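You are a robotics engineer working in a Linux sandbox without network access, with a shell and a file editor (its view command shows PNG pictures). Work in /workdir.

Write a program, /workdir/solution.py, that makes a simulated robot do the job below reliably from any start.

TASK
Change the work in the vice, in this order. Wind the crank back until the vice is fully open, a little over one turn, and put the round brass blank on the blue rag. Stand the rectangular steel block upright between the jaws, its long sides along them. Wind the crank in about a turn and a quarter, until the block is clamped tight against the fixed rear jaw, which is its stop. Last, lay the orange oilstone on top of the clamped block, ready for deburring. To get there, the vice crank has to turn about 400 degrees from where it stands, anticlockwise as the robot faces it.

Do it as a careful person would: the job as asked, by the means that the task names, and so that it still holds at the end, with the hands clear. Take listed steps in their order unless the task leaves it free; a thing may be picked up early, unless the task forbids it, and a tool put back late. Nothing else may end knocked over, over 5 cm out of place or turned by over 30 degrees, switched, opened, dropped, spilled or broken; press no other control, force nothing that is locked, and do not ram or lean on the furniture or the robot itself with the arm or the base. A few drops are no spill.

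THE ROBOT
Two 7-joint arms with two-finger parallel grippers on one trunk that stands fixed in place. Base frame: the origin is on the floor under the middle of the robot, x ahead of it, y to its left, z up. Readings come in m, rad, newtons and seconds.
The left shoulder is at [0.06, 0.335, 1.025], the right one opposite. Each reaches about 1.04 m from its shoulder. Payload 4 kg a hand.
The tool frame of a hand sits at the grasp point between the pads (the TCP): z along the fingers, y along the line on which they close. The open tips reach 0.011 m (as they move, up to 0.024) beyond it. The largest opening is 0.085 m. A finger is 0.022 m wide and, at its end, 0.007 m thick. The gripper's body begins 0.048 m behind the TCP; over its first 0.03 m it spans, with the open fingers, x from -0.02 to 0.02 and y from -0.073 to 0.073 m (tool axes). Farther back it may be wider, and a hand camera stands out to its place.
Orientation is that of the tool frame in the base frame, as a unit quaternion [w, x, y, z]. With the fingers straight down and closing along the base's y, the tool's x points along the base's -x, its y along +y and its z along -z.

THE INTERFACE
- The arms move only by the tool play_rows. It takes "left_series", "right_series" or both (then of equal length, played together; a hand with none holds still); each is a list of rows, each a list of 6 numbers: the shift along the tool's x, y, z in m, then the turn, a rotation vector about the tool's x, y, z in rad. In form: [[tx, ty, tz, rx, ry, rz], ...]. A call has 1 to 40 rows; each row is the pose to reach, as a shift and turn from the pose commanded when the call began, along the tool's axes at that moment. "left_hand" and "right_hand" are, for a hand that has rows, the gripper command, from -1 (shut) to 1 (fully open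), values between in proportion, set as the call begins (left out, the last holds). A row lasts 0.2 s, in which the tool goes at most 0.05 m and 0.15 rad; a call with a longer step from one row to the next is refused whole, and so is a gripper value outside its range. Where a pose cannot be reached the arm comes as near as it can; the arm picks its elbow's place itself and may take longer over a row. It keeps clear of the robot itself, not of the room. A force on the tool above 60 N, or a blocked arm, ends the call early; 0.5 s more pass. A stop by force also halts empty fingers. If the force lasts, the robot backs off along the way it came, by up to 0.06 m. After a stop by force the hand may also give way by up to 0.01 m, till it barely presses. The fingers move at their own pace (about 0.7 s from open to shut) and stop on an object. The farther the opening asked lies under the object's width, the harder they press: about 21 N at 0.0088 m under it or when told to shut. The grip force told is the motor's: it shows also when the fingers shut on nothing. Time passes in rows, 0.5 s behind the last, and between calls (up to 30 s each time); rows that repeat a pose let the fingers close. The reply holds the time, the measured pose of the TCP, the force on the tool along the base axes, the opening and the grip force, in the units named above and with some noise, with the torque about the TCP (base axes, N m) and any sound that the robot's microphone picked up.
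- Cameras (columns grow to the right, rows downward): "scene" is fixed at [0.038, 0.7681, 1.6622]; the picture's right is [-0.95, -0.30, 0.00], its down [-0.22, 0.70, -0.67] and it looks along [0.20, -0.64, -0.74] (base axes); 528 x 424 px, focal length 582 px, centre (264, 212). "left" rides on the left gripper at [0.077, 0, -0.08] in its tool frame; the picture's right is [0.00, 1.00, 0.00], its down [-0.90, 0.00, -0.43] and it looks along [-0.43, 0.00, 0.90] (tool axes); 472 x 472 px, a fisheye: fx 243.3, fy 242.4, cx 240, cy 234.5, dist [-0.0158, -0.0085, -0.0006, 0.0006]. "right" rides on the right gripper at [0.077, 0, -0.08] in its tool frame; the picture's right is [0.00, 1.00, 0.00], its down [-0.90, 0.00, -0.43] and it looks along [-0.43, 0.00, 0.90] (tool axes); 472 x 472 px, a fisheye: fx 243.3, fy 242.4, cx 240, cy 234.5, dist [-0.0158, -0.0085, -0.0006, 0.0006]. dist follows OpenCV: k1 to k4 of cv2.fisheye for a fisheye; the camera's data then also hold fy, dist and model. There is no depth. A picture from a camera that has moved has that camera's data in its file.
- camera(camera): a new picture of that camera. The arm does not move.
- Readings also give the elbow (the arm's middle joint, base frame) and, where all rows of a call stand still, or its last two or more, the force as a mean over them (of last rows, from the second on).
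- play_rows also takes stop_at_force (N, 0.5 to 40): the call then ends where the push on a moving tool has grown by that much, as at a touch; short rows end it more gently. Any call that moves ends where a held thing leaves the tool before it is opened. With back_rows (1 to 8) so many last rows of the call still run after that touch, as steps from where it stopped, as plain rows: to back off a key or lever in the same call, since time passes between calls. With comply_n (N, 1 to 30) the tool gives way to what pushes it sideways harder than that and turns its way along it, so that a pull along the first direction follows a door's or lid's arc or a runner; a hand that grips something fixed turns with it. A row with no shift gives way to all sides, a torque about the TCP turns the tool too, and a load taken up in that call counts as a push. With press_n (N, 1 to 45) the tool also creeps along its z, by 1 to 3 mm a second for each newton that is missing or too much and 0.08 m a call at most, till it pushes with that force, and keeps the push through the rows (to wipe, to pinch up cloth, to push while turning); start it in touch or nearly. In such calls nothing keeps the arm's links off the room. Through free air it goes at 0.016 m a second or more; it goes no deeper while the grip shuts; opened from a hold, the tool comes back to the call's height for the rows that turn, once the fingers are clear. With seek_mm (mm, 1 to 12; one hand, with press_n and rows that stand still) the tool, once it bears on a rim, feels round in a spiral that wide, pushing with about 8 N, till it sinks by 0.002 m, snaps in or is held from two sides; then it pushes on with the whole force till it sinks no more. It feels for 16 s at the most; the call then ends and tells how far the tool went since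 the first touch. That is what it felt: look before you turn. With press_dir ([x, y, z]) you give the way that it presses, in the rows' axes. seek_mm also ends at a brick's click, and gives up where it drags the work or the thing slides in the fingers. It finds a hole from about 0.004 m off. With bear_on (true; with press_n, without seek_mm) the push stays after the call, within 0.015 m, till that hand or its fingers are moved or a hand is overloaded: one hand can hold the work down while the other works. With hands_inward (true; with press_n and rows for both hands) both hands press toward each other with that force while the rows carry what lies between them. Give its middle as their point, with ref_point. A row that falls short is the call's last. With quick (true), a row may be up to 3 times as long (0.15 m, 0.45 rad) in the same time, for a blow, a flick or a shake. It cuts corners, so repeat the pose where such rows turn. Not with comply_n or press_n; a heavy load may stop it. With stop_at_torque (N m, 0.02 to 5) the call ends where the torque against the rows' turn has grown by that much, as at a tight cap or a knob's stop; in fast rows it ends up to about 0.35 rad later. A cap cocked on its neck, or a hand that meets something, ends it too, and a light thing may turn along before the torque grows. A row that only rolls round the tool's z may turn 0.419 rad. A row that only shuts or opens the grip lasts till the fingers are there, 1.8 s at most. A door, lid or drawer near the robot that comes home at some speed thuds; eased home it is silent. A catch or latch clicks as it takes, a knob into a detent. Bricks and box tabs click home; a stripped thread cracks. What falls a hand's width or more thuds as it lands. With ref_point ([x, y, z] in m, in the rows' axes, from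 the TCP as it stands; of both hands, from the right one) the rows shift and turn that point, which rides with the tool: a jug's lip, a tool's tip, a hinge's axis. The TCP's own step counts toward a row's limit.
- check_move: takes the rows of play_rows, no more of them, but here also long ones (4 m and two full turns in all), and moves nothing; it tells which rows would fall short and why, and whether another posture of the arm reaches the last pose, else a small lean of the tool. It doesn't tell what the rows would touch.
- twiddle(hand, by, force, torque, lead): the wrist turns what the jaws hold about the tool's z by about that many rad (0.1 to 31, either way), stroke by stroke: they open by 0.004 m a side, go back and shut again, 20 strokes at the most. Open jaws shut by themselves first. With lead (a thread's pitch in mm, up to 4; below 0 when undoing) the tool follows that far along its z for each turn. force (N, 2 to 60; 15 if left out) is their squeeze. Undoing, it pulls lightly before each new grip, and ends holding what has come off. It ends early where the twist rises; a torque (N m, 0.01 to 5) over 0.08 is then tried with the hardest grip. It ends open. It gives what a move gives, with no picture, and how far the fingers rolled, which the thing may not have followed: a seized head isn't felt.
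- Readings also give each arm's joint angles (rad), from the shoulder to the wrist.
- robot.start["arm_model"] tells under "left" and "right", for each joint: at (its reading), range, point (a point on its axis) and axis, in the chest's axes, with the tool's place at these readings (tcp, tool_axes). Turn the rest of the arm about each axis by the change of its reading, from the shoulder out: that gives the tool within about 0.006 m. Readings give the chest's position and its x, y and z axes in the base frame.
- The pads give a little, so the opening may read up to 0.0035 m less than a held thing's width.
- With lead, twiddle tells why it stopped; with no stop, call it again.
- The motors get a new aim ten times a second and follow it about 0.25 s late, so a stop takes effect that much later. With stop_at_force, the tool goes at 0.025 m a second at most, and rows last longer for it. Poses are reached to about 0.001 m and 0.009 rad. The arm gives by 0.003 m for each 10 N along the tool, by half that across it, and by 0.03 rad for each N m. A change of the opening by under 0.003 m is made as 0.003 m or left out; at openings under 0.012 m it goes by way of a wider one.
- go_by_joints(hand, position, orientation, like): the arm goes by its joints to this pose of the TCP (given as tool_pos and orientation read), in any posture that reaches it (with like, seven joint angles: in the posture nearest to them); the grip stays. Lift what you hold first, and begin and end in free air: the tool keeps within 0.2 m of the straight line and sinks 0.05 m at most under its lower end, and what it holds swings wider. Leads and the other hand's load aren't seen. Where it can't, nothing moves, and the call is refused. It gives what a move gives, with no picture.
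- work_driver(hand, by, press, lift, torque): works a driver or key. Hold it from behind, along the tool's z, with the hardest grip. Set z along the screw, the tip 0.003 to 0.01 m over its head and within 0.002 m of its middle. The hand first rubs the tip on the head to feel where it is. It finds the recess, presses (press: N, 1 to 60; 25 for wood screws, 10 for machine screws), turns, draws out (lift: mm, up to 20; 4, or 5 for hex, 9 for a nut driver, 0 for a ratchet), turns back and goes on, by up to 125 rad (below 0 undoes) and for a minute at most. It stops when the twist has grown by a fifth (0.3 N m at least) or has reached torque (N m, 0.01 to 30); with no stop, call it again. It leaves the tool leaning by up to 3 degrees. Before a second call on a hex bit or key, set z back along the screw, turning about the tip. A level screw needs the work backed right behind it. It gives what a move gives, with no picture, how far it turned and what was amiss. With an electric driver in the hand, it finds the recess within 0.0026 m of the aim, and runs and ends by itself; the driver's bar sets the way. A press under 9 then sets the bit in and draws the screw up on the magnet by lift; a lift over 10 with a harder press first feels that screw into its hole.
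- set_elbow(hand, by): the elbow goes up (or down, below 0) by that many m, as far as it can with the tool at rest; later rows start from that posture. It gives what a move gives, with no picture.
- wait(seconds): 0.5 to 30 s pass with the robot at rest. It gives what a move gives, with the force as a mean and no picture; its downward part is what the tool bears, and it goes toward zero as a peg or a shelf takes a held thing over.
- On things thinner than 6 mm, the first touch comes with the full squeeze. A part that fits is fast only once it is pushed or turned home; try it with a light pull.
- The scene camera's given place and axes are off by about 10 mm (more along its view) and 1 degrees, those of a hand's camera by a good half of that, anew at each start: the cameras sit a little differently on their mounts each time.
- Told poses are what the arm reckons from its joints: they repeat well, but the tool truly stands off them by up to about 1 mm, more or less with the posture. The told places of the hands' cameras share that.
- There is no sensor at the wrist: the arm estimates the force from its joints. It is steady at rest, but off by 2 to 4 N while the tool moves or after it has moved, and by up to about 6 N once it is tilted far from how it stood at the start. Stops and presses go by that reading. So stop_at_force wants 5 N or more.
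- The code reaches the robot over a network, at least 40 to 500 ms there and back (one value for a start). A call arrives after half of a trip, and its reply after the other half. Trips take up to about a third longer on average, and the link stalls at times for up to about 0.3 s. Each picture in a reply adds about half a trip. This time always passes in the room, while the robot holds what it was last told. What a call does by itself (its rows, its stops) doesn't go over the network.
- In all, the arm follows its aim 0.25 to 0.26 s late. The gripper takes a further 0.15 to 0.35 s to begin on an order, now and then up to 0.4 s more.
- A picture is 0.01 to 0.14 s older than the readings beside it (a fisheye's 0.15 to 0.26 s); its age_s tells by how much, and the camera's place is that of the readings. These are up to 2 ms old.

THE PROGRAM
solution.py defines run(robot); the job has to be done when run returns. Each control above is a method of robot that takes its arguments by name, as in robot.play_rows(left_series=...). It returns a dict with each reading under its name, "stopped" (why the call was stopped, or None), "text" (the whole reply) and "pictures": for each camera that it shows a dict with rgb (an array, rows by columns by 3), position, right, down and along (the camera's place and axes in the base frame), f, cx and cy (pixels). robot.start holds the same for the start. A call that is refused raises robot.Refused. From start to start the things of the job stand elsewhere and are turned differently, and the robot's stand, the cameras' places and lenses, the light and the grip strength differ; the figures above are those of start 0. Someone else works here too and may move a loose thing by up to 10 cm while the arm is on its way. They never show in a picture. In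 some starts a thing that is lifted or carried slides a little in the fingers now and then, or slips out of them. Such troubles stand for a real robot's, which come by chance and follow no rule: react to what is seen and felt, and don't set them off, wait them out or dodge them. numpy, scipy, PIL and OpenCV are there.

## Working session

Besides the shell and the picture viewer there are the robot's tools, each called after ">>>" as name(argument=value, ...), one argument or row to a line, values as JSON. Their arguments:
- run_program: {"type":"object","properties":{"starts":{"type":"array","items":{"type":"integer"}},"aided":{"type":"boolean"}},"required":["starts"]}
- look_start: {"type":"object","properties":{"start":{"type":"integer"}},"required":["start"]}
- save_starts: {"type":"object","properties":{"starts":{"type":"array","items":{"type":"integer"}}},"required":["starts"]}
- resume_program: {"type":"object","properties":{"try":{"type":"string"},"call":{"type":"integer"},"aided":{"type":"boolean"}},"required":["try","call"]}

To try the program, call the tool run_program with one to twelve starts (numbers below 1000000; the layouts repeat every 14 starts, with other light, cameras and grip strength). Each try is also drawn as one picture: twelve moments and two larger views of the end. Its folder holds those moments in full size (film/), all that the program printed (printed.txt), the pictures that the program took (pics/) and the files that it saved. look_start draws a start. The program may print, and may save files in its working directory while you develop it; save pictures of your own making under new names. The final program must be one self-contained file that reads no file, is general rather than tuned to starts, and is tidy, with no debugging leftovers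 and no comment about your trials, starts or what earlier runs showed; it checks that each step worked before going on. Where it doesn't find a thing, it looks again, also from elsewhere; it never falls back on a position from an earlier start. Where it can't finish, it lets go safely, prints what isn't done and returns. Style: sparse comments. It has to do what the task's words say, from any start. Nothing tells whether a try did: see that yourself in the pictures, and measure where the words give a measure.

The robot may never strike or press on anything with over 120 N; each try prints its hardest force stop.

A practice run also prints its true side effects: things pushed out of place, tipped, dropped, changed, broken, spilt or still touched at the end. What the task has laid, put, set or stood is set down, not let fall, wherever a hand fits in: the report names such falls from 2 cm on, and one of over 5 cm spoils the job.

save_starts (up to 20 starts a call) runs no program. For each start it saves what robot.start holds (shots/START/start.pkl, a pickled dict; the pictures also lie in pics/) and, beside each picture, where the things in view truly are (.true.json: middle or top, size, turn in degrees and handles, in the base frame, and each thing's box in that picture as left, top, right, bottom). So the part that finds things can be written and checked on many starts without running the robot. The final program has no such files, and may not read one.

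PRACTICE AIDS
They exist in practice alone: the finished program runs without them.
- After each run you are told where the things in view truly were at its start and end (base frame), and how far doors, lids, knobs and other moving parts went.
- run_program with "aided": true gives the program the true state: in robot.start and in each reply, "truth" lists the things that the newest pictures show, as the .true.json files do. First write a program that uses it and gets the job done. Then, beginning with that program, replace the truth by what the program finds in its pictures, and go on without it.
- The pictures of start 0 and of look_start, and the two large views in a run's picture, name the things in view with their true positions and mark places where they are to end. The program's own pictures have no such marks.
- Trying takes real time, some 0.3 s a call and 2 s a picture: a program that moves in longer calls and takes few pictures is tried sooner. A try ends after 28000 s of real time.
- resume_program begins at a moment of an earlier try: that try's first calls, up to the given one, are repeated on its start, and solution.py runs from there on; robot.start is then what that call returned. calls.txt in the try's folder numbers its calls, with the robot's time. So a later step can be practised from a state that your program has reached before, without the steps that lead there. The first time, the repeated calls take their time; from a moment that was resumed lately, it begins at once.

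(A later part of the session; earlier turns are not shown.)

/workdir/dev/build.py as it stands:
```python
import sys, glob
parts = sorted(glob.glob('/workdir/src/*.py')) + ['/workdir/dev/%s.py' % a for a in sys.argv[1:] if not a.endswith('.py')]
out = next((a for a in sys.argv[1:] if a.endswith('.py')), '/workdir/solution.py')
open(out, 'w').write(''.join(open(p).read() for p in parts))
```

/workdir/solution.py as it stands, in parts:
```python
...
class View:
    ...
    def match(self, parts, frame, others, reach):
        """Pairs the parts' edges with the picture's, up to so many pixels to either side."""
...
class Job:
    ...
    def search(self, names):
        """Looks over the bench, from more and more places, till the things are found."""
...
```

>>> run_program(
  starts=[15,16,17,18,19,20,22,23,24,25,26,27],
  aided=true,
)

```text
start 15: the program ran to its end; ended at 556 s after 233 calls; force stops 0; side effects: none; picture: runs/014_start15/film.png
truly, at the start (base frame, m): vice crank middle [0.351, -0.062, 0.907], turned to 399.6 degrees (shut 0.0, open 3312.0); short brass blank middle [0.458, -0.114, 0.925], turned 135.0 degrees; blue rag middle [0.634, 0.045, 0.863], its own corners [[0.622, 0.185, 0.863], [0.497, 0.031, 0.866], [0.647, -0.095, 0.864], [0.774, 0.055, 0.863]], 100% lying open; milled steel block middle [0.623, -0.223, 0.89], turned 34.0 degrees; vice jaws top [0.44, -0.129, 0.905], turned -135.0 degrees; oilstone middle [0.525, -0.061, 0.872], turned 124.0 degrees; vice jaw middle [0.415, -0.104, 0.922], slid to 0.0056 (shut -0.002, open 0.046)
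truly, at the end (base frame, m): vice crank middle [0.345, -0.069, 0.885], turned to 457.0 degrees (shut 0.0, open 3312.0); short brass blank middle [0.637, 0.046, 0.882], turned 149.0 degrees; blue rag middle [0.634, 0.045, 0.863], its own corners [[0.622, 0.185, 0.863], [0.497, 0.031, 0.866], [0.647, -0.095, 0.864], [0.774, 0.055, 0.863]], 100% lying open; milled steel block middle [0.443, -0.13, 0.935], turned 45.0 degrees; vice jaws top [0.44, -0.129, 0.905], turned -135.0 degrees; oilstone middle [0.443, -0.13, 0.977], turned 45.0 degrees
truly, parts that move: vice crank turns from 0 (shut) to 3312 (open) degrees: 399.6 at the start, 0 to 458.7 on the way, 457 at the end; vice jaw slides from -2 (shut) to 46 (open) mm: 5.6 at the start, 0 to 6.4 on the way, 6.3 at the end; cleaner stop button slides from 0 (shut) to 4 (open) mm: -0 at the start, -0 to -0 on the way, -0 at the end; cleaner start button slides from 0 (shut) to 4 (open) mm: -0 at the start, -0 to -0 on the way, -0 at the end; cleaner timer turns from -45 (shut) to 45 (open) degrees: -45 at the start, -45 to -45 on the way, -45 at the end; cleaner lid turns from 0 (shut) to 104 (open) degrees: -0 at the start, -0 to -0 on the way, -0 at the end; cleaner power switch turns from -22 (shut) to 22 (open) degrees: -22 at the start, -22 to -22 on the way, -22 at the end; gauge lever turns from 0 (shut) to 70 (open) degrees: 0 at the start, 0 to 0 on the way, 0 at the end
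Done.

start 16: the program ran to its end; ended at 493 s after 226 calls; force stops 0; side effects: none; picture: runs/014_start16/film.png
truly, at the start (base frame, m): vice crank middle [0.316, -0.027, 0.907], turned to 399.6 degrees (shut 0.0, open 3312.0); short brass blank middle [0.423, -0.079, 0.925], turned 135.0 degrees; blue rag middle [0.598, 0.081, 0.863], its own corners [[0.587, 0.221, 0.863], [0.461, 0.066, 0.866], [0.612, -0.059, 0.864], [0.738, 0.091, 0.863]], 100% lying open; milled steel block middle [0.591, -0.177, 0.89], turned -33.0 degrees; vice jaws top [0.404, -0.093, 0.905], turned -135.0 degrees; oilstone middle [0.434, -0.248, 0.872], turned -40.0 degrees; vice jaw middle [0.38, -0.069, 0.922], slid to 0.0056 (shut -0.002, open 0.046); scrap tin middle [0.566, -0.325, 0.89], turned -135.0 degrees; steel offcut middle [0.553, -0.338, 0.868], turned -135.0 degrees; cleaner stop button middle [0.647, -0.091, 0.902], slid to -0.0 (shut 0.0, open 0.004)
truly, at the end (base frame, m): vice crank middle [0.309, -0.033, 0.884], turned to 459.1 degrees (shut 0.0, open 3312.0); short brass blank middle [0.599, 0.084, 0.882], turned 150.0 degrees; blue rag middle [0.598, 0.081, 0.863], its own corners [[0.587, 0.221, 0.863], [0.461, 0.066, 0.866], [0.612, -0.059, 0.864], [0.738, 0.091, 0.863]], 100% lying open; milled steel block middle [0.406, -0.096, 0.935], turned 45.0 degrees; vice jaws top [0.404, -0.093, 0.905], turned -135.0 degrees; oilstone middle [0.407, -0.095, 0.977], turned 45.0 degrees
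truly, parts that move: vice crank turns from 0 (shut) to 3312 (open) degrees: 399.6 at the start, 0.5 to 459.2 on the way, 459.1 at the end; vice jaw slides from -2 (shut) to 46 (open) mm: 5.6 at the start, 0 to 6.4 on the way, 6.4 at the end; cleaner stop button slides from 0 (shut) to 4 (open) mm: -0 at the start, -0 to -0 on the way, -0 at the end; cleaner start button slides from 0 (shut) to 4 (open) mm: -0 at the start, -0 to -0 on the way, -0 at the end; cleaner timer turns from -45 (shut) to 45 (open) degrees: -45 at the start, -45 to -45 on the way, -45 at the end; cleaner lid turns from 0 (shut) to 104 (open) degrees: -0 at the start, -0 to -0 on the way, -0 at the end; cleaner power switch turns from -22 (shut) to 22 (open) degrees: -22 at the start, -22 to -22 on the way, -22 at the end; gauge probe slides from 0 (shut) to 105 (open) mm: 0 at the start, 0 to 0 on the way, 0 at the end
Done.

start 17: the program ran to its end; ended at 560 s after 226 calls; force stops 0; side effects: none; picture: runs/014_start17/film.png
truly, at the start (base frame, m): vice crank middle [0.316, -0.027, 0.907], turned to 399.6 degrees (shut 0.0, open 3312.0); short brass blank middle [0.423, -0.079, 0.925], turned 135.0 degrees; blue rag middle [0.598, 0.081, 0.863], its own corners [[0.587, 0.221, 0.863], [0.461, 0.066, 0.866], [0.612, -0.059, 0.864], [0.738, 0.091, 0.863]], 100% lying open; milled steel block middle [0.611, -0.229, 0.89], turned -106.0 degrees; vice jaws top [0.404, -0.093, 0.905], turned -135.0 degrees; oilstone middle [0.654, -0.408, 0.872], turned 60.0 degrees; vice jaw middle [0.38, -0.069, 0.922], slid to 0.0056 (shut -0.002, open 0.046); emergency stop middle [0.616, -0.354, 1.335], slid to 0.0 (shut 0.0, open 0.008); scrap tin middle [0.566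, -0.325, 0.89], turned -135.0 degrees; cleaner stop button middle [0.647, -0.091, 0.902], slid to -0.0 (shut 0.0, open 0.004); open button middle [0.736, -0.255, 1.335], slid to -0.0 (shut 0.0, open 0.004); gauge lever middle [0.768, 0.259, 1.157], turned to 0.0 degrees (shut 0.0, open 70.0); cleaner start button middle [0.671, -0.066, 0.902], slid to -0.0 (shut 0.0, open 0.004)
truly, at the end (base frame, m): vice crank middle [0.309, -0.033, 0.885], turned to 456.6 degrees (shut 0.0, open 3312.0); short brass blank middle [0.601, 0.082, 0.882], turned 149.0 degrees; blue rag middle [0.598, 0.081, 0.863], its own corners [[0.587, 0.221, 0.863], [0.461, 0.066, 0.866], [0.612, -0.059, 0.864], [0.738, 0.091, 0.863]], 100% lying open; milled steel block middle [0.407, -0.095, 0.935], turned 45.0 degrees; vice jaws top [0.404, -0.093, 0.905], turned -135.0 degrees; oilstone middle [0.406, -0.096, 0.977], turned -134.0 degrees
truly, parts that move: vice crank turns from 0 (shut) to 3312 (open) degrees: 399.6 at the start, 0.1 to 457.5 on the way, 456.6 at the end; vice jaw slides from -2 (shut) to 46 (open) mm: 5.6 at the start, 0 to 6.4 on the way, 6.3 at the end; emergency stop slides from 0 (shut) to 8 (open) mm: 0 at the start, 0 to 0 on the way, 0 at the end; cleaner stop button slides from 0 (shut) to 4 (open) mm: -0 at the start, -0 to -0 on the way, -0 at the end; open button slides from 0 (shut) to 4 (open) mm: -0 at the start, -0 to -0 on the way, -0 at the end; gauge lever turns from 0 (shut) to 70 (open) degrees: 0 at the start, 0 to 0 on the way, 0 at the end; cleaner start button slides from 0 (shut) to 4 (open) mm: -0 at the start, -0 to -0 on the way, -0 at the end; cleaner timer turns from -45 (shut) to 45 (open) degrees: -45 at the start, -45 to -45 on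 the way, -45 at the end
Done.

start 18: the program ran to its end; ended at 558 s after 249 calls; force stops 0; side effects: none; picture: runs/014_start18/film.png
truly, at the start (base frame, m): vice crank middle [0.392, -0.146, 0.907], turned to 399.6 degrees (shut 0.0, open 3312.0); short brass blank middle [0.505, -0.107, 0.925], turned 180.0 degrees; blue rag middle [0.516, 0.13, 0.863], its own corners [[0.409, 0.221, 0.863], [0.429, 0.023, 0.866], [0.625, 0.04, 0.864], [0.608, 0.236, 0.863]], 100% lying open; milled steel block middle [0.67, -0.035, 0.89], turned -60.0 degrees; vice jaws top [0.502, -0.13, 0.905], turned -90.0 degrees; oilstone middle [0.669, -0.145, 0.872], turned 15.0 degrees; gauge lever middle [0.511, 0.376, 1.157], turned to 0.0 degrees (shut 0.0, open 70.0); vice jaw middle [0.467, -0.13, 0.922], slid to 0.0056 (shut -0.002, open 0.046); cleaner start button middle [0.672, 0.078, 0.902], slid to -0.0 (shut 0.0, open 0.004); cleaner stop button middle [0.672, 0.043, 0.902], slid to -0.0 (shut 0.0, open 0.004); cleaner timer middle [0.665, 0.188, 0.9], turned to -45.0 degrees (shut -45.0, open 45.0); gauge on button middle [0.532, 0.412, 1.093], slid to -0.0 (shut 0.0, open 0.004); cleaner power switch middle [0.667, 0.236, 0.898], turned to -22.0 degrees (shut -22.0, open 22.0); cleaner lid middle [0.784, 0.14, 1.031], turned to -0.0 degrees (shut 0.0, open 104.0); gauge probe middle [0.565, 0.43, 1.055], slid to 0.0 (shut 0.0, open 0.105); gauge zero button middle [0.532, 0.448, 1.093], slid to -0.0 (shut 0.0, open 0.004)
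truly, at the end (base frame, m): vice crank middle [0.392, -0.155, 0.886], turned to 454.2 degrees (shut 0.0, open 3312.0); short brass blank middle [0.514, 0.13, 0.882], turned -150.0 degrees; blue rag middle [0.516, 0.13, 0.863], its own corners [[0.409, 0.221, 0.863], [0.429, 0.023, 0.866], [0.625, 0.04, 0.864], [0.608, 0.236, 0.863]], 100% lying open; milled steel block middle [0.505, -0.13, 0.935], turned -90.0 degrees; oilstone middle [0.505, -0.129, 0.977], turned 90.0 degrees; gauge lever middle [0.511, 0.376, 1.157], turned to 0.0 degrees (shut 0.0, open 70.0); gauge on button middle [0.532, 0.412, 1.093], slid to -0.0 (shut 0.0, open 0.004); gauge probe middle [0.565, 0.43, 1.055], slid to 0.0 (shut 0.0, open 0.105); height gauge middle [0.59, 0.43, 1.047], turned -90.0 degrees
truly, parts that move: vice crank turns from 0 (shut) to 3312 (open) degrees: 399.6 at the start, 0.4 to 454.2 on the way, 454.2 at the end; gauge lever turns from 0 (shut) to 70 (open) degrees: 0 at the start, 0 to 0 on the way, 0 at the end; vice jaw slides from -2 (shut) to 46 (open) mm: 5.6 at the start, 0 to 6.3 on the way, 6.3 at the end; cleaner start button slides from 0 (shut) to 4 (open) mm: -0 at the start, -0 to -0 on the way, -0 at the end; cleaner stop button slides from 0 (shut) to 4 (open) mm: -0 at the start, -0 to -0 on the way, -0 at the end; cleaner timer turns from -45 (shut) to 45 (open) degrees: -45 at the start, -45 to -45 on the way, -45 at the end; gauge on button slides from 0 (shut) to 4 (open) mm: -0 at the start, -0 to -0 on the way, -0 at the end; cleaner power switch turns from -22 (shut) to 22 (open) degrees: -22 at the start, -22 to -22 on the way, -22 at the end
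Done.

start 19: the program ran to its end; ended at 544 s after 242 calls; force stops 0; side effects: none; picture: runs/014_start19/film.png
truly, at the start (base frame, m): vice crank middle [0.386, -0.027, 0.907], turned to 399.6 degrees (shut 0.0, open 3312.0); short brass blank middle [0.494, -0.079, 0.925], turned 135.0 degrees; blue rag middle [0.669, 0.081, 0.863], its own corners [[0.657, 0.221, 0.863], [0.532, 0.066, 0.866], [0.682, -0.059, 0.864], [0.809, 0.091, 0.863]], 100% lying open; milled steel block middle [0.668, -0.182, 0.89], turned 112.0 degrees; vice jaws top [0.475, -0.093, 0.905], turned -135.0 degrees; oilstone middle [0.616, -0.121, 0.872], turned -130.0 degrees; vice jaw middle [0.451, -0.069, 0.922], slid to 0.0056 (shut -0.002, open 0.046); scrap tin middle [0.636, -0.325, 0.89], turned -135.0 degrees; steel offcut middle [0.624, -0.338, 0.868], turned -135.0 degrees; steel offcut middle [0.654, -0.33, 0.869], turned -135.0 degrees
truly, at the end (base frame, m): vice crank middle [0.38, -0.033, 0.884], turned to 458.7 degrees (shut 0.0, open 3312.0); short brass blank middle [0.668, 0.085, 0.882], turned 150.0 degrees; blue rag middle [0.669, 0.081, 0.863], its own corners [[0.657, 0.221, 0.863], [0.532, 0.066, 0.866], [0.682, -0.059, 0.864], [0.809, 0.091, 0.863]], 100% lying open; milled steel block middle [0.478, -0.095, 0.935], turned 45.0 degrees; vice jaws top [0.475, -0.093, 0.905], turned -135.0 degrees; oilstone middle [0.478, -0.095, 0.977], turned -135.0 degrees
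truly, parts that move: vice crank turns from 0 (shut) to 3312 (open) degrees: 399.6 at the start, -0 to 458.8 on the way, 458.7 at the end; vice jaw slides from -2 (shut) to 46 (open) mm: 5.6 at the start, -0 to 6.4 on the way, 6.4 at the end; cleaner stop button slides from 0 (shut) to 4 (open) mm: -0 at the start, -0 to -0 on the way, -0 at the end; cleaner start button slides from 0 (shut) to 4 (open) mm: -0 at the start, -0 to -0 on the way, -0 at the end; cleaner timer turns from -45 (shut) to 45 (open) degrees: -45 at the start, -45 to -45 on the way, -45 at the end; cleaner lid turns from 0 (shut) to 104 (open) degrees: -0 at the start, -0 to -0 on the way, -0 at the end; cleaner power switch turns from -22 (shut) to 22 (open) degrees: -22 at the start, -22 to -22 on the way, -22 at the end; gauge probe slides from 0 (shut) to 105 (open) mm: 0 at the start, 0 to 0 on the way, 0 at the end
Done.

start 20: the program ran to its end; ended at 531 s after 231 calls; force stops 0; side effects: none; picture: runs/014_start20/film.png
truly, at the start (base frame, m): vice crank middle [0.351, -0.063, 0.907], turned to 399.6 degrees (shut 0.0, open 3312.0); short brass blank middle [0.458, -0.114, 0.925], turned 135.0 degrees; blue rag middle [0.634, 0.045, 0.863], its own corners [[0.622, 0.185, 0.863], [0.497, 0.031, 0.866], [0.647, -0.095, 0.864], [0.774, 0.055, 0.863]], 100% lying open; milled steel block middle [0.617, -0.163, 0.89], turned -63.0 degrees; vice jaws top [0.44, -0.129, 0.905], turned -135.0 degrees; oilstone middle [0.541, -0.296, 0.872], turned -114.0 degrees; vice jaw middle [0.415, -0.104, 0.922], slid to 0.0056 (shut -0.002, open 0.046); scrap tin middle [0.601, -0.361, 0.89], turned -135.0 degrees; steel offcut middle [0.596, -0.343, 0.871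], turned -135.0 degrees; gauge lever middle [0.804, 0.223, 1.157], turned to 0.0 degrees (shut 0.0, open 70.0); steel offcut middle [0.588, -0.373, 0.868], turned -135.0 degrees; steel offcut middle [0.618, -0.365, 0.869], turned -135.0 degrees; cleaner stop button middle [0.682, -0.126, 0.902], slid to -0.0 (shut 0.0, open 0.004); cleaner start button middle [0.707, -0.101, 0.902], slid to -0.0 (shut 0.0, open 0.004); open button middle [0.772, -0.291, 1.335], slid to -0.0 (shut 0.0, open 0.004); cleaner timer middle [0.78, -0.019, 0.9], turned to -45.0 degrees (shut -45.0, open 45.0)
truly, at the end (base frame, m): vice crank middle [0.345, -0.069, 0.884], turned to 458.3 degrees (shut 0.0, open 3312.0); short brass blank middle [0.634, 0.048, 0.882], turned 149.0 degrees; blue rag middle [0.634, 0.045, 0.863], its own corners [[0.622, 0.185, 0.863], [0.497, 0.031, 0.866], [0.647, -0.095, 0.864], [0.774, 0.055, 0.863]], 100% lying open; milled steel block middle [0.442, -0.131, 0.935], turned -135.0 degrees; vice jaws top [0.44, -0.129, 0.905], turned -135.0 degrees; oilstone middle [0.442, -0.131, 0.977], turned -135.0 degrees
truly, parts that move: vice crank turns from 0 (shut) to 3312 (open) degrees: 399.6 at the start, -0 to 458.5 on the way, 458.3 at the end; vice jaw slides from -2 (shut) to 46 (open) mm: 5.6 at the start, -0 to 6.4 on the way, 6.4 at the end; gauge lever turns from 0 (shut) to 70 (open) degrees: 0 at the start, 0 to 0 on the way, 0 at the end; cleaner stop button slides from 0 (shut) to 4 (open) mm: -0 at the start, -0 to -0 on the way, -0 at the end; cleaner start button slides from 0 (shut) to 4 (open) mm: -0 at the start, -0 to -0 on the way, -0 at the end; open button slides from 0 (shut) to 4 (open) mm: -0 at the start, -0 to -0 on the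 way, -0 at the end; cleaner timer turns from -45 (shut) to 45 (open) degrees: -45 at the start, -45 to -45 on the way, -45 at the end; cleaner power switch turns from -22 (shut) to 22 (open) degrees: -22 at the start, -22 to -22 on the way, -22 at the end
Done.

start 22: the program ran to its end; ended at 585 s after 246 calls; force stops 0; side effects: none; picture: runs/014_start22/film.png
truly, at the start (base frame, m): vice crank middle [0.292, 0.154, 0.907], turned to 399.6 degrees (shut 0.0, open 3312.0); short brass blank middle [0.405, 0.193, 0.925], turned 180.0 degrees; blue rag middle [0.416, 0.43, 0.863], its own corners [[0.309, 0.521, 0.863], [0.329, 0.323, 0.866], [0.525, 0.34, 0.864], [0.508, 0.536, 0.863]], 100% lying open; milled steel block middle [0.586, 0.251, 0.89], turned -96.0 degrees; vice jaws top [0.402, 0.17, 0.905], turned -90.0 degrees; oilstone middle [0.551, 0.076, 0.872], turned 54.0 degrees; vice jaw middle [0.367, 0.17, 0.922], slid to 0.0056 (shut -0.002, open 0.046); gauge lever middle [0.411, 0.676, 1.157], turned to 0.0 degrees (shut 0.0, open 70.0); steel offcut middle [0.664, 0.129, 0.871], turned -90.0 degrees; scrap tin middle [0.68, 0.12, 0.89], turned -90.0 degrees; gauge on button middle [0.432, 0.712, 1.093], slid to -0.0 (shut 0.0, open 0.004); steel offcut middle [0.68, 0.102, 0.868], turned -90.0 degrees; steel offcut middle [0.696, 0.129, 0.869], turned -90.0 degrees; cleaner stop button middle [0.572, 0.343, 0.902], slid to -0.0 (shut 0.0, open 0.004); gauge zero button middle [0.432, 0.748, 1.093], slid to -0.0 (shut 0.0, open 0.004); gauge probe middle [0.465, 0.73, 1.055], slid to 0.0 (shut 0.0, open 0.105)
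truly, at the end (base frame, m): vice crank middle [0.292, 0.145, 0.885], turned to 456.9 degrees (shut 0.0, open 3312.0); short brass blank middle [0.416, 0.431, 0.882], turned -120.0 degrees; blue rag middle [0.416, 0.43, 0.863], its own corners [[0.309, 0.521, 0.863], [0.329, 0.323, 0.866], [0.525, 0.34, 0.864], [0.508, 0.536, 0.863]], 100% lying open; milled steel block middle [0.405, 0.17, 0.935], turned -90.0 degrees; vice jaws top [0.402, 0.17, 0.905], turned -90.0 degrees; oilstone middle [0.406, 0.169, 0.977], turned 90.0 degrees
truly, parts that move: vice crank turns from 0 (shut) to 3312 (open) degrees: 399.6 at the start, 0 to 458.2 on the way, 456.9 at the end; vice jaw slides from -2 (shut) to 46 (open) mm: 5.6 at the start, 0 to 6.4 on the way, 6.3 at the end; gauge lever turns from 0 (shut) to 70 (open) degrees: 0 at the start, 0 to 0 on the way, 0 at the end; gauge on button slides from 0 (shut) to 4 (open) mm: -0 at the start, -0 to -0 on the way, -0 at the end; cleaner stop button slides from 0 (shut) to 4 (open) mm: -0 at the start, -0 to -0 on the way, -0 at the end; gauge zero button slides from 0 (shut) to 4 (open) mm: -0 at the start, -0 to -0 on the way, -0 at the end; gauge probe slides from 0 (shut) to 105 (open) mm: 0 at the start, 0 to 0 on the way, 0 at the end; cleaner start button slides from 0 (shut) to 4 (open) mm: -0 at the start, -0 to -0 on the way, -0 at the end
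Done.

start 23: the program ran to its end; ended at 514 s after 224 calls; force stops 0; side effects: none; picture: runs/014_start23/film.png
truly, at the start (base frame, m): vice crank middle [0.316, -0.027, 0.907], turned to 399.6 degrees (shut 0.0, open 3312.0); short brass blank middle [0.423, -0.079, 0.925], turned 135.0 degrees; blue rag middle [0.598, 0.08, 0.863], its own corners [[0.587, 0.221, 0.863], [0.461, 0.066, 0.866], [0.612, -0.059, 0.864], [0.738, 0.091, 0.863]], 100% lying open; milled steel block middle [0.528, -0.148, 0.89], turned 140.0 degrees; vice jaws top [0.404, -0.093, 0.905], turned -135.0 degrees; oilstone middle [0.418, -0.251, 0.872], turned 115.0 degrees; vice jaw middle [0.38, -0.069, 0.922], slid to 0.0056 (shut -0.002, open 0.046); scrap tin middle [0.566, -0.325, 0.89], turned -135.0 degrees; steel offcut middle [0.561, -0.308, 0.871], turned -135.0 degrees; cleaner stop button middle [0.647, -0.091, 0.902], slid to -0.0 (shut 0.0, open 0.004); steel offcut middle [0.583, -0.33, 0.869], turned -135.0 degrees; gauge lever middle [0.768, 0.259, 1.157], turned to 0.0 degrees (shut 0.0, open 70.0); cleaner timer middle [0.745, 0.016, 0.9], turned to -45.0 degrees (shut -45.0, open 45.0); gauge on button middle [0.809, 0.269, 1.093], slid to -0.0 (shut 0.0, open 0.004); cleaner power switch middle [0.78, 0.049, 0.898], turned to -22.0 degrees (shut -22.0, open 22.0); cleaner lid middle [0.795, -0.102, 1.031], turned to -0.0 degrees (shut 0.0, open 104.0)
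truly, at the end (base frame, m): vice crank middle [0.309, -0.033, 0.884], turned to 458.7 degrees (shut 0.0, open 3312.0); short brass blank middle [0.598, 0.078, 0.882], turned 150.0 degrees; blue rag middle [0.598, 0.08, 0.863], its own corners [[0.587, 0.221, 0.863], [0.461, 0.066, 0.866], [0.612, -0.059, 0.864], [0.738, 0.091, 0.863]], 100% lying open; milled steel block middle [0.407, -0.095, 0.935], turned -135.0 degrees; vice jaws top [0.404, -0.093, 0.905], turned -135.0 degrees; oilstone middle [0.407, -0.096, 0.977], turned -135.0 degrees
truly, parts that move: vice crank turns from 0 (shut) to 3312 (open) degrees: 399.6 at the start, 0.3 to 458.7 on the way, 458.7 at the end; vice jaw slides from -2 (shut) to 46 (open) mm: 5.6 at the start, 0 to 6.4 on the way, 6.4 at the end; cleaner stop button slides from 0 (shut) to 4 (open) mm: -0 at the start, -0 to -0 on the way, -0 at the end; gauge lever turns from 0 (shut) to 70 (open) degrees: 0 at the start, 0 to 0 on the way, 0 at the end; cleaner timer turns from -45 (shut) to 45 (open) degrees: -45 at the start, -45 to -45 on the way, -45 at the end; gauge on button slides from 0 (shut) to 4 (open) mm: -0 at the start, -0 to -0 on the way, -0 at the end; cleaner power switch turns from -22 (shut) to 22 (open) degrees: -22 at the start, -22 to -22 on the way, -22 at the end; cleaner lid turns from 0 (shut) to 104 (open) degrees: -0 at the start, -0 to -0 on the way, -0 at the end
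Done.

start 24: the program ran to its end; ended at 517 s after 222 calls; force stops 0; side effects: none; picture: runs/014_start24/film.png
truly, at the start (base frame, m): vice crank middle [0.316, -0.027, 0.907], turned to 399.6 degrees (shut 0.0, open 3312.0); short brass blank middle [0.423, -0.079, 0.925], turned 135.0 degrees; blue rag middle [0.598, 0.08, 0.863], its own corners [[0.587, 0.221, 0.863], [0.461, 0.066, 0.866], [0.612, -0.059, 0.864], [0.738, 0.091, 0.863]], 100% lying open; milled steel block middle [0.614, -0.173, 0.89], turned 151.0 degrees; vice jaws top [0.404, -0.093, 0.905], turned -135.0 degrees; oilstone middle [0.608, -0.419, 0.872], turned 60.0 degrees; vice jaw middle [0.38, -0.069, 0.922], slid to 0.0056 (shut -0.002, open 0.046); emergency stop middle [0.616, -0.354, 1.335], slid to 0.0 (shut 0.0, open 0.008); scrap tin middle [0.566, -0.325, 0.89], turned -135.0 degrees; steel offcut middle [0.553, -0.338, 0.868], turned -135.0 degrees; gauge lever middle [0.768, 0.259, 1.157], turned to 0.0 degrees (shut 0.0, open 70.0); steel offcut middle [0.583, -0.33, 0.869], turned -135.0 degrees; cleaner stop button middle [0.647, -0.091, 0.902], slid to -0.0 (shut 0.0, open 0.004); shut button middle [0.698, -0.295, 1.335], slid to -0.0 (shut 0.0, open 0.004); cleaner start button middle [0.671, -0.066, 0.902], slid to -0.0 (shut 0.0, open 0.004); cleaner timer middle [0.745, 0.016, 0.9], turned to -45.0 degrees (shut -45.0, open 45.0)
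truly, at the end (base frame, m): vice crank middle [0.309, -0.033, 0.884], turned to 458.2 degrees (shut 0.0, open 3312.0); short brass blank middle [0.601, 0.082, 0.882], turned 119.0 degrees; blue rag middle [0.598, 0.08, 0.863], its own corners [[0.587, 0.221, 0.863], [0.461, 0.066, 0.866], [0.612, -0.059, 0.864], [0.738, 0.091, 0.863]], 100% lying open; milled steel block middle [0.408, -0.095, 0.935], turned -135.0 degrees; vice jaws top [0.404, -0.093, 0.905], turned -135.0 degrees; oilstone middle [0.408, -0.094, 0.977], turned -135.0 degrees
truly, parts that move: vice crank turns from 0 (shut) to 3312 (open) degrees: 399.6 at the start, -0 to 458.3 on the way, 458.2 at the end; vice jaw slides from -2 (shut) to 46 (open) mm: 5.6 at the start, 0 to 6.4 on the way, 6.4 at the end; emergency stop slides from 0 (shut) to 8 (open) mm: 0 at the start, 0 to 0 on the way, 0 at the end; gauge lever turns from 0 (shut) to 70 (open) degrees: 0 at the start, 0 to 0 on the way, 0 at the end; cleaner stop button slides from 0 (shut) to 4 (open) mm: -0 at the start, -0 to -0 on the way, -0 at the end; shut button slides from 0 (shut) to 4 (open) mm: -0 at the start, -0 to -0 on the way, -0 at the end; cleaner start button slides from 0 (shut) to 4 (open) mm: -0 at the start, -0 to -0 on the way, -0 at the end; cleaner timer turns from -45 (shut) to 45 (open) degrees: -45 at the start, -45 to -45 on the way, -45 at the end
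Done.

start 25: the program ran to its end; ended at 635 s after 289 calls; force stops 0; side effects: none; picture: runs/014_start25/film.png
truly, at the start (base frame, m): vice crank middle [0.242, -0.196, 0.907], turned to 399.6 degrees (shut 0.0, open 3312.0); short brass blank middle [0.355, -0.157, 0.925], turned 180.0 degrees; blue rag middle [0.366, 0.08, 0.863], its own corners [[0.259, 0.171, 0.863], [0.279, -0.027, 0.866], [0.475, -0.009, 0.864], [0.458, 0.186, 0.863]], 100% lying open; milled steel block middle [0.503, -0.092, 0.89], turned -54.0 degrees; vice jaws top [0.352, -0.18, 0.905], turned -90.0 degrees; oilstone middle [0.557, -0.243, 0.872], turned 89.0 degrees; cleaner stop button middle [0.522, -0.007, 0.902], slid to -0.0 (shut 0.0, open 0.004); vice jaw middle [0.317, -0.18, 0.922], slid to 0.0056 (shut -0.002, open 0.046); cleaner start button middle [0.522, 0.028, 0.902], slid to -0.0 (shut 0.0, open 0.004); cleaner lid middle [0.634, 0.09, 1.031], turned to -0.0 degrees (shut 0.0, open 104.0); cleaner timer middle [0.515, 0.138, 0.9], turned to -45.0 degrees (shut -45.0, open 45.0); cleaner power switch middle [0.517, 0.186, 0.898], turned to -22.0 degrees (shut -22.0, open 22.0); gauge lever middle [0.36, 0.326, 1.157], turned to 0.0 degrees (shut 0.0, open 70.0); ultrasonic cleaner middle [0.64, 0.09, 0.944], turned -90.0 degrees; gauge on button middle [0.381, 0.362, 1.093], slid to -0.0 (shut 0.0, open 0.004); scrap tin middle [0.63, -0.23, 0.89], turned -90.0 degrees
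truly, at the end (base frame, m): vice crank middle [0.242, -0.205, 0.887], turned to 452.9 degrees (shut 0.0, open 3312.0); short brass blank middle [0.369, 0.084, 0.882], turned -151.0 degrees; blue rag middle [0.366, 0.08, 0.863], its own corners [[0.259, 0.171, 0.863], [0.279, -0.027, 0.866], [0.475, -0.009, 0.864], [0.458, 0.186, 0.863]], 100% lying open; milled steel block middle [0.355, -0.179, 0.935], turned -90.0 degrees; oilstone middle [0.355, -0.18, 0.977], turned -91.0 degrees; gauge zero button middle [0.381, 0.398, 1.093], slid to -0.0 (shut 0.0, open 0.004); gauge lever middle [0.36, 0.326, 1.157], turned to 0.0 degrees (shut 0.0, open 70.0); gauge on button middle [0.381, 0.362, 1.093], slid to -0.0 (shut 0.0, open 0.004); gauge probe middle [0.415, 0.38, 1.055], slid to 0.0 (shut 0.0, open 0.105)
truly, parts that move: vice crank turns from 0 (shut) to 3312 (open) degrees: 399.6 at the start, -0 to 453 on the way, 452.9 at the end; cleaner stop button slides from 0 (shut) to 4 (open) mm: -0 at the start, -0 to -0 on the way, -0 at the end; vice jaw slides from -2 (shut) to 46 (open) mm: 5.6 at the start, -0 to 6.3 on the way, 6.3 at the end; cleaner start button slides from 0 (shut) to 4 (open) mm: -0 at the start, -0 to -0 on the way, -0 at the end; cleaner lid turns from 0 (shut) to 104 (open) degrees: -0 at the start, -0 to -0 on the way, -0 at the end; cleaner timer turns from -45 (shut) to 45 (open) degrees: -45 at the start, -45 to -45 on the way, -45 at the end; cleaner power switch turns from -22 (shut) to 22 (open) degrees: -22 at the start, -22 to -22 on the way, -22 at the end; gauge lever turns from 0 (shut) to 70 (open) degrees: 0 at the start, 0 to 0 on the way, 0 at the end
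Could not yet find the vice: the left arm has no free way
Done.

start 26: the program ran to its end; ended at 605 s after 261 calls; force stops 0; side effects: none; picture: runs/014_start26/film.png
truly, at the start (base frame, m): vice crank middle [0.292, 0.254, 0.907], turned to 399.6 degrees (shut 0.0, open 3312.0); short brass blank middle [0.405, 0.293, 0.925], turned 180.0 degrees; blue rag middle [0.416, 0.53, 0.863], its own corners [[0.309, 0.621, 0.863], [0.329, 0.423, 0.866], [0.525, 0.44, 0.864], [0.508, 0.636, 0.863]], 100% lying open; milled steel block middle [0.542, 0.324, 0.89], turned -127.0 degrees; vice jaws top [0.402, 0.27, 0.905], turned -90.0 degrees; oilstone middle [0.697, 0.363, 0.872], turned -42.0 degrees; gauge lever middle [0.411, 0.776, 1.157], turned to 0.0 degrees (shut 0.0, open 70.0); cleaner start button middle [0.572, 0.478, 0.902], slid to -0.0 (shut 0.0, open 0.004); cleaner timer middle [0.565, 0.588, 0.9], turned to -45.0 degrees (shut -45.0, open 45.0); cleaner stop button middle [0.572, 0.443, 0.902], slid to -0.0 (shut 0.0, open 0.004); cleaner lid middle [0.684, 0.54, 1.031], turned to -0.0 degrees (shut 0.0, open 104.0); gauge on button middle [0.432, 0.812, 1.093], slid to -0.0 (shut 0.0, open 0.004); cleaner power switch middle [0.567, 0.636, 0.898], turned to -22.0 degrees (shut -22.0, open 22.0); vice jaw middle [0.367, 0.27, 0.922], slid to 0.0056 (shut -0.002, open 0.046); gauge probe middle [0.465, 0.83, 1.055], slid to 0.0 (shut 0.0, open 0.105); gauge zero button middle [0.432, 0.848, 1.093], slid to -0.0 (shut 0.0, open 0.004)
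truly, at the end (base frame, m): vice crank middle [0.292, 0.245, 0.884], turned to 458.6 degrees (shut 0.0, open 3312.0); short brass blank middle [0.418, 0.527, 0.882], turned -151.0 degrees; blue rag middle [0.416, 0.53, 0.863], its own corners [[0.309, 0.621, 0.863], [0.329, 0.423, 0.866], [0.525, 0.44, 0.864], [0.508, 0.636, 0.863]], 100% lying open; milled steel block middle [0.405, 0.27, 0.935], turned -90.0 degrees; vice jaws top [0.402, 0.27, 0.905], turned -90.0 degrees; oilstone middle [0.406, 0.27, 0.977], turned -90.0 degrees; gauge lever middle [0.411, 0.776, 1.157], turned to 0.0 degrees (shut 0.0, open 70.0)
truly, parts that move: vice crank turns from 0 (shut) to 3312 (open) degrees: 399.6 at the start, -0 to 458.7 on the way, 458.6 at the end; gauge lever turns from 0 (shut) to 70 (open) degrees: 0 at the start, 0 to 0 on the way, 0 at the end; cleaner start button slides from 0 (shut) to 4 (open) mm: -0 at the start, -0 to -0 on the way, -0 at the end; cleaner timer turns from -45 (shut) to 45 (open) degrees: -45 at the start, -45 to -45 on the way, -45 at the end; cleaner stop button slides from 0 (shut) to 4 (open) mm: -0 at the start, -0 to -0 on the way, -0 at the end; cleaner lid turns from 0 (shut) to 104 (open) degrees: -0 at the start, -0 to -0 on the way, -0 at the end; gauge on button slides from 0 (shut) to 4 (open) mm: -0 at the start, -0 to -0 on the way, -0 at the end; cleaner power switch turns from -22 (shut) to 22 (open) degrees: -22 at the start, -22 to -22 on the way, -22 at the end
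Could not yet stand the block between the jaws: the hand met something on its way to the block
Done.

start 27: the program ran to its end; ended at 597 s after 238 calls; force stops 0; side effects: none; picture: runs/014_start27/film.png
truly, at the start (base frame, m): vice crank middle [0.457, 0.044, 0.907], turned to 399.6 degrees (shut 0.0, open 3312.0); short brass blank middle [0.564, -0.008, 0.925], turned 135.0 degrees; blue rag middle [0.74, 0.151, 0.863], its own corners [[0.728, 0.291, 0.863], [0.603, 0.137, 0.866], [0.753, 0.011, 0.864], [0.88, 0.161, 0.863]], 100% lying open; milled steel block middle [0.751, -0.139, 0.89], turned -171.0 degrees; vice jaws top [0.546, -0.023, 0.905], turned -135.0 degrees; oilstone middle [0.632, -0.132, 0.872], turned 79.0 degrees; vice jaw middle [0.521, 0.002, 0.922], slid to 0.0056 (shut -0.002, open 0.046)
truly, at the end (base frame, m): vice crank middle [0.451, 0.037, 0.884], turned to 459.1 degrees (shut 0.0, open 3312.0); short brass blank middle [0.743, 0.152, 0.882], turned 149.0 degrees; blue rag middle [0.74, 0.151, 0.863], its own corners [[0.728, 0.291, 0.863], [0.603, 0.137, 0.866], [0.753, 0.011, 0.864], [0.88, 0.161, 0.863]], 100% lying open; milled steel block middle [0.548, -0.025, 0.935], turned -135.0 degrees; vice jaws top [0.546, -0.023, 0.905], turned -135.0 degrees; oilstone middle [0.548, -0.026, 0.977], turned 45.0 degrees
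truly, parts that move: vice crank turns from 0 (shut) to 3312 (open) degrees: 399.6 at the start, 0 to 459.2 on the way, 459.1 at the end; vice jaw slides from -2 (shut) to 46 (open) mm: 5.6 at the start, 0 to 6.4 on the way, 6.4 at the end; emergency stop slides from 0 (shut) to 8 (open) mm: 0 at the start, 0 to 0 on the way, 0 at the end; cleaner stop button slides from 0 (shut) to 4 (open) mm: -0 at the start, -0 to -0 on the way, -0 at the end; cleaner start button slides from 0 (shut) to 4 (open) mm: -0 at the start, -0 to -0 on the way, -0 at the end; cleaner timer turns from -45 (shut) to 45 (open) degrees: -45 at the start, -45 to -45 on the way, -45 at the end; cleaner lid turns from 0 (shut) to 104 (open) degrees: -0 at the start, -0 to -0 on the way, -0 at the end; cleaner power switch turns from -22 (shut) to 22 (open) degrees: -22 at the start, -22 to -22 on the way, -22 at the end
Done.
```

```bash
cd /workdir && python3 dev/build.py && cp solution.py old/solution_v2.py && cat > dev/stats.py <<'EOF'
import sys,re,glob,numpy as np,collections
S=collections.defaultdict(list)
for r in sys.argv[1:]:
    ctx=''
    for l in open(r+'/log.txt'):
        if l.startswith('   shot'): ctx=re.findall(r"'(\w+)'",l)[-1]
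        m=re.match(r'   sight (\w+) (\d+) (.*)',l)
        if m:
            if m[3].startswith('None'): print(r[-7:],'MISS',m[1],m[2],ctx); continue
            e=re.search(r'ERR \[(.*?)\] (\S+)',l); q=re.search(r'm (\S+) e (\S+) t (\S+)',l)
            S[m[1],ctx].append([np.hypot(*eval(e[1])[:2]) if e else 0,abs(float(e[2])) if e and m[1]!='tin' else 0,*map(float,q.groups())])
        if l.startswith('   in_hand') and ('kept' in l or max(map(abs,eval(re.search(r'\[.*?\]',l)[0])))>4 or abs(float(re.search(r'pitch (\S+)',l)[1]))>3): print(r[-7:],l.strip()[:110])
        if l.startswith('   measure_vice'): e=re.search(r'ERR \[(.*?)\] (\S+)',l); e and S['vice',''].append([np.linalg.norm(eval(e[1])),abs(float(e[2])),l.count("'")/2,0,0])
        if l.startswith(('!','   lower False','   admits False','   unmoved False','   in_place False')) or re.match(r'   rag_around 0',l): print(r[-7:],l.strip()[:110])
for k,v in sorted(S.items()):
    v=np.array(v); print(k,len(v),'max err %.1f mm %.1f deg; min m %.0f e %.2f t %.2f'%(*v[:,:2].max(0),*v[:,2:].min(0)))
EOF
python3 dev/stats.py runs/014_*; for n in 25 18 17; do awk '/> clamp/{c++} c==1' runs/014_start$n/log.txt | grep -E "stop_at_force': 22|angle" | tail -6 | cut -c1-135 | paste - - ; done
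```

```text
start19 MISS blank 3 search
start20 in_hand [-1.2, -0.0, 4.6] pitch 0.4 [0, 1, 134] yaw 90 zz 1.00 ERR [0.0, -0.4, 2.5] -0.0 0.1s
start22 in_hand [1.0, 0.0, 4.2] pitch 0.0 [14, 261, 50] yaw 60 zz 1.00 ERR [1.2, 2.3, 0.1] 0.8 0.0s
start23 in_hand [0.3, -0.0, 5.8] pitch -1.6 [3, 0, 142] yaw -90 zz 1.00 ERR [-0.3, -0.5, 1.0] 0.0 0.0s
start24 MISS block 1 take
start25 ! route the left arm has no free way
start25 ! survey the left arm has no free way
start25 MISS block 1 take
start26 ! take the hand met something on its way to the block
start26 ! bring the hand met something on its way to the block
start27 rag_around 0.9130434782608695 0.0s
('blank', 'hover') 16 max err 3.4 mm 1.3 deg; min m 13 e 0.59 t 0.47
('blank', 'locate') 24 max err 2.0 mm 1.2 deg; min m 20 e 0.69 t 0.48
('blank', 'search') 12 max err 15.8 mm 44.9 deg; min m 8 e 0.48 t 0.36
('blank', 'take') 12 max err 5.8 mm 0.4 deg; min m 8 e 0.53 t 0.58
('block', 'hover') 13 max err 1.8 mm 0.9 deg; min m 39 e 0.65 t 0.85
('block', 'locate') 25 max err 1.7 mm 0.6 deg; min m 32 e 0.53 t 0.86
('block', 'search') 12 max err 5.5 mm 0.6 deg; min m 67 e 0.58 t 0.83
('block', 'take') 10 max err 1.7 mm 0.9 deg; min m 20 e 0.50 t 0.74
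('stone', 'hover') 12 max err 3.2 mm 0.6 deg; min m 29 e 0.67 t 0.85
('stone', 'locate') 24 max err 2.5 mm 0.9 deg; min m 31 e 0.73 t 0.89
('stone', 'search') 12 max err 3.9 mm 0.8 deg; min m 61 e 0.59 t 0.80
('stone', 'take') 12 max err 2.8 mm 0.8 deg; min m 26 e 0.57 t 0.75
('tin', 'search') 12 max err 2.8 mm 0.0 deg; min m 39 e 0.53 t 0.55
('vice', '') 12 max err 1.6 mm 0.4 deg; min m 2 e 0.00 t 0.00
239 534.4  {'left': 9, 'stop_at_force': 22} p [0.1805, -0.2459, 0.894] F [0.7, 3.8, 19.8] gap 0.0196 22.7 crank 449.1  	   angle 451.0 tool z [-0.2  -0.01 -0.98]
243 541.4  {'left': 6, 'stop_at_force': 22} p [0.1802, -0.2456, 0.8878] F [0.8, -2.5, 22.7] gap 0.0192 22.7 crank 452.0  	   angle 456.2 tool z [-0.2  -0.2  -0.96]
247 548.1  {'left': 5, 'stop_at_force': 22} p [0.1803, -0.2461, 0.8844] F [1.2, -4.1, -3.9] gap 0.0192 22.2 crank 453.0 stopped in row 	   angle 458.9 tool z [-0.2  -0.24 -0.95]
199 463.0  {'left': 15, 'stop_at_force': 22} p [0.3278, -0.1965, 0.9096] F [-0.5, 3.2, 3.3] gap 0.0193 43.7 crank 436.9  	   angle 436.6 tool z [ 0.07  0.35 -0.93]
203 471.5  {'left': 10, 'stop_at_force': 22} p [0.3279, -0.1966, 0.8885] F [0.7, -0.2, -0.2] gap 0.0196 43.7 crank 454.0 stopped in row	   angle 455.4 tool z [ 0.09  0.13 -0.99]
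207 478.3  {'left': 5, 'stop_at_force': 22} p [0.3273, -0.1952, 0.8861] F [0.4, -1.8, 1.2] gap 0.0193 43.6 crank 454.2 stopped in row 5	   angle 457.4 tool z [ 0.09 -0.16 -0.98]
180 451.3  {'right': 15, 'stop_at_force': 22} p [0.2342, -0.0169, 0.9087] F [1.3, 2.7, 8.2] gap 0.0192 30.2 crank 437.7  	   angle 436.9 tool z [ 0.08  0.34 -0.94]
184 461.1  {'right': 10, 'stop_at_force': 22} p [0.2371, -0.0153, 0.8862] F [0.7, 1.2, -1.2] gap 0.0196 29.4 crank 456.9 stopped in row	   angle 456.8 tool z [ 0.08 -0.23 -0.97]
188 467.7  {'right': 5, 'stop_at_force': 22} p [0.238, -0.0141, 0.8844] F [-1.2, -0.1, -2.2] gap 0.0192 29.6 crank 457.5 stopped in row	   angle 457.8 tool z [ 0.09 -0.48 -0.87]
```

```bash
cd /workdir && grep -B6 -A4 -m1 '^! survey' runs/014_start25/log.txt | cut -c1-170; grep -B12 -A8 -m1 '^! take' runs/014_start26/log.txt | cut -c1-230
```

```text
   shot 4 left ['_run_module_as_main', '_run_code', 'survey']
22 46.5 go_by_joints {'hand': 'left'} p [0.2315, -0.1196, 1.0165] F [0.9, -1.7, 0.7] gap 0.0851 0.1 crank 399.6  
23 47.4  {'left': 1, 'left_hand': 1.0} p [0.2316, -0.1195, 1.0161] F [0.9, -1.6, 0.5] gap 0.0851 0.0 crank 399.6  
24 47.4 camera {'camera': 'left'} crank 399.6  
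   shot 5 left ['_run_module_as_main', '_run_code', 'survey']
! route the left arm has no free way
! survey the left arm has no free way
> survey
25 49.6 wait {'seconds': 0.5} crank 399.6  
26 49.6 camera {'camera': 'left'} crank 399.6  
   shot 6 left ['_run_code', 'survey', 'spot_vice']
131 319.4 go_by_joints {'hand': 'left'} p [0.5372, 0.3239, 1.0633] F [-1.4, -0.1, 0.9] gap 0.0853 0.0 crank -0.0  
132 320.6 go_by_joints {'hand': 'left'} p [0.539, 0.3244, 1.015] F [-0.1, -1.8, 1.1] gap 0.0853 0.0 crank -0.0  
133 321.6  {'left': 1, 'left_hand': 1.0} p [0.5389, 0.3244, 1.0153] F [-0.2, -1.8, 1.0] gap 0.0853 0.0 crank -0.0  
134 321.6 camera {'camera': 'left'} crank -0.0  
   shot 18 left ['bring', 'pick_and_place', 'hover']
   sight block 1 [139, 54, 30] yaw 53 zz 1.00 ERR [-0.8, 0.9, 0.1] -0.1 m 42 e 0.68 t 0.93 3.1s
   plan left 0.04 open 0.064 tilt [0. 0.] dz 0.0352 way 15 cost 0.54 0.2s
135 326.3  {'left': 1} p [0.5414, 0.3245, 1.0157] F [-2.2, 0.0, 0.4] gap 0.0853 0.0 crank -0.0  
> take block
136 327.7  {'left': 1, 'left_hand': 0.51} p [0.5414, 0.3245, 1.0154] F [-0.5, -1.1, 0.9] gap 0.0644 0.1 crank -0.0  
   truth: milled steel block [0.542, 0.324, 0.89] -127.0 -> [0.591, 0.305, 0.89] -128.0 0
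137 332.2  {'left': 18, 'stop_at_force': 8} p [0.5419, 0.3249, 0.936] F [-2.8, -0.8, 3.3] gap 0.0644 0.0 crank -0.0 stopped in row 18 (left hand): the force on the tool changed by as muc 
! take the hand met something on its way to the block
> let_go left
138 333.9  {'left': 5} p [0.5409, 0.3251, 1.0051] F [-0.9, -1.7, -0.2] gap 0.0644 0.0 crank -0.0  
! bring the hand met something on its way to the block
> bring block
> locate block 2
139 335.7 go_by_joints {'hand': 'left'} p [0.5733, 0.3808, 1.019] F [-0.1, -0.4, -0.4] gap 0.0644 0.0 crank -0.0  
140 337.0  {'left': 1, 'left_hand': 1.0} p [0.5735, 0.3807, 1.0192] F [0.2, -0.6, 0.1] gap 0.0853 0.1 crank -0.0  
141 337.0 camera {'camera': 'left'} crank -0.0  
```

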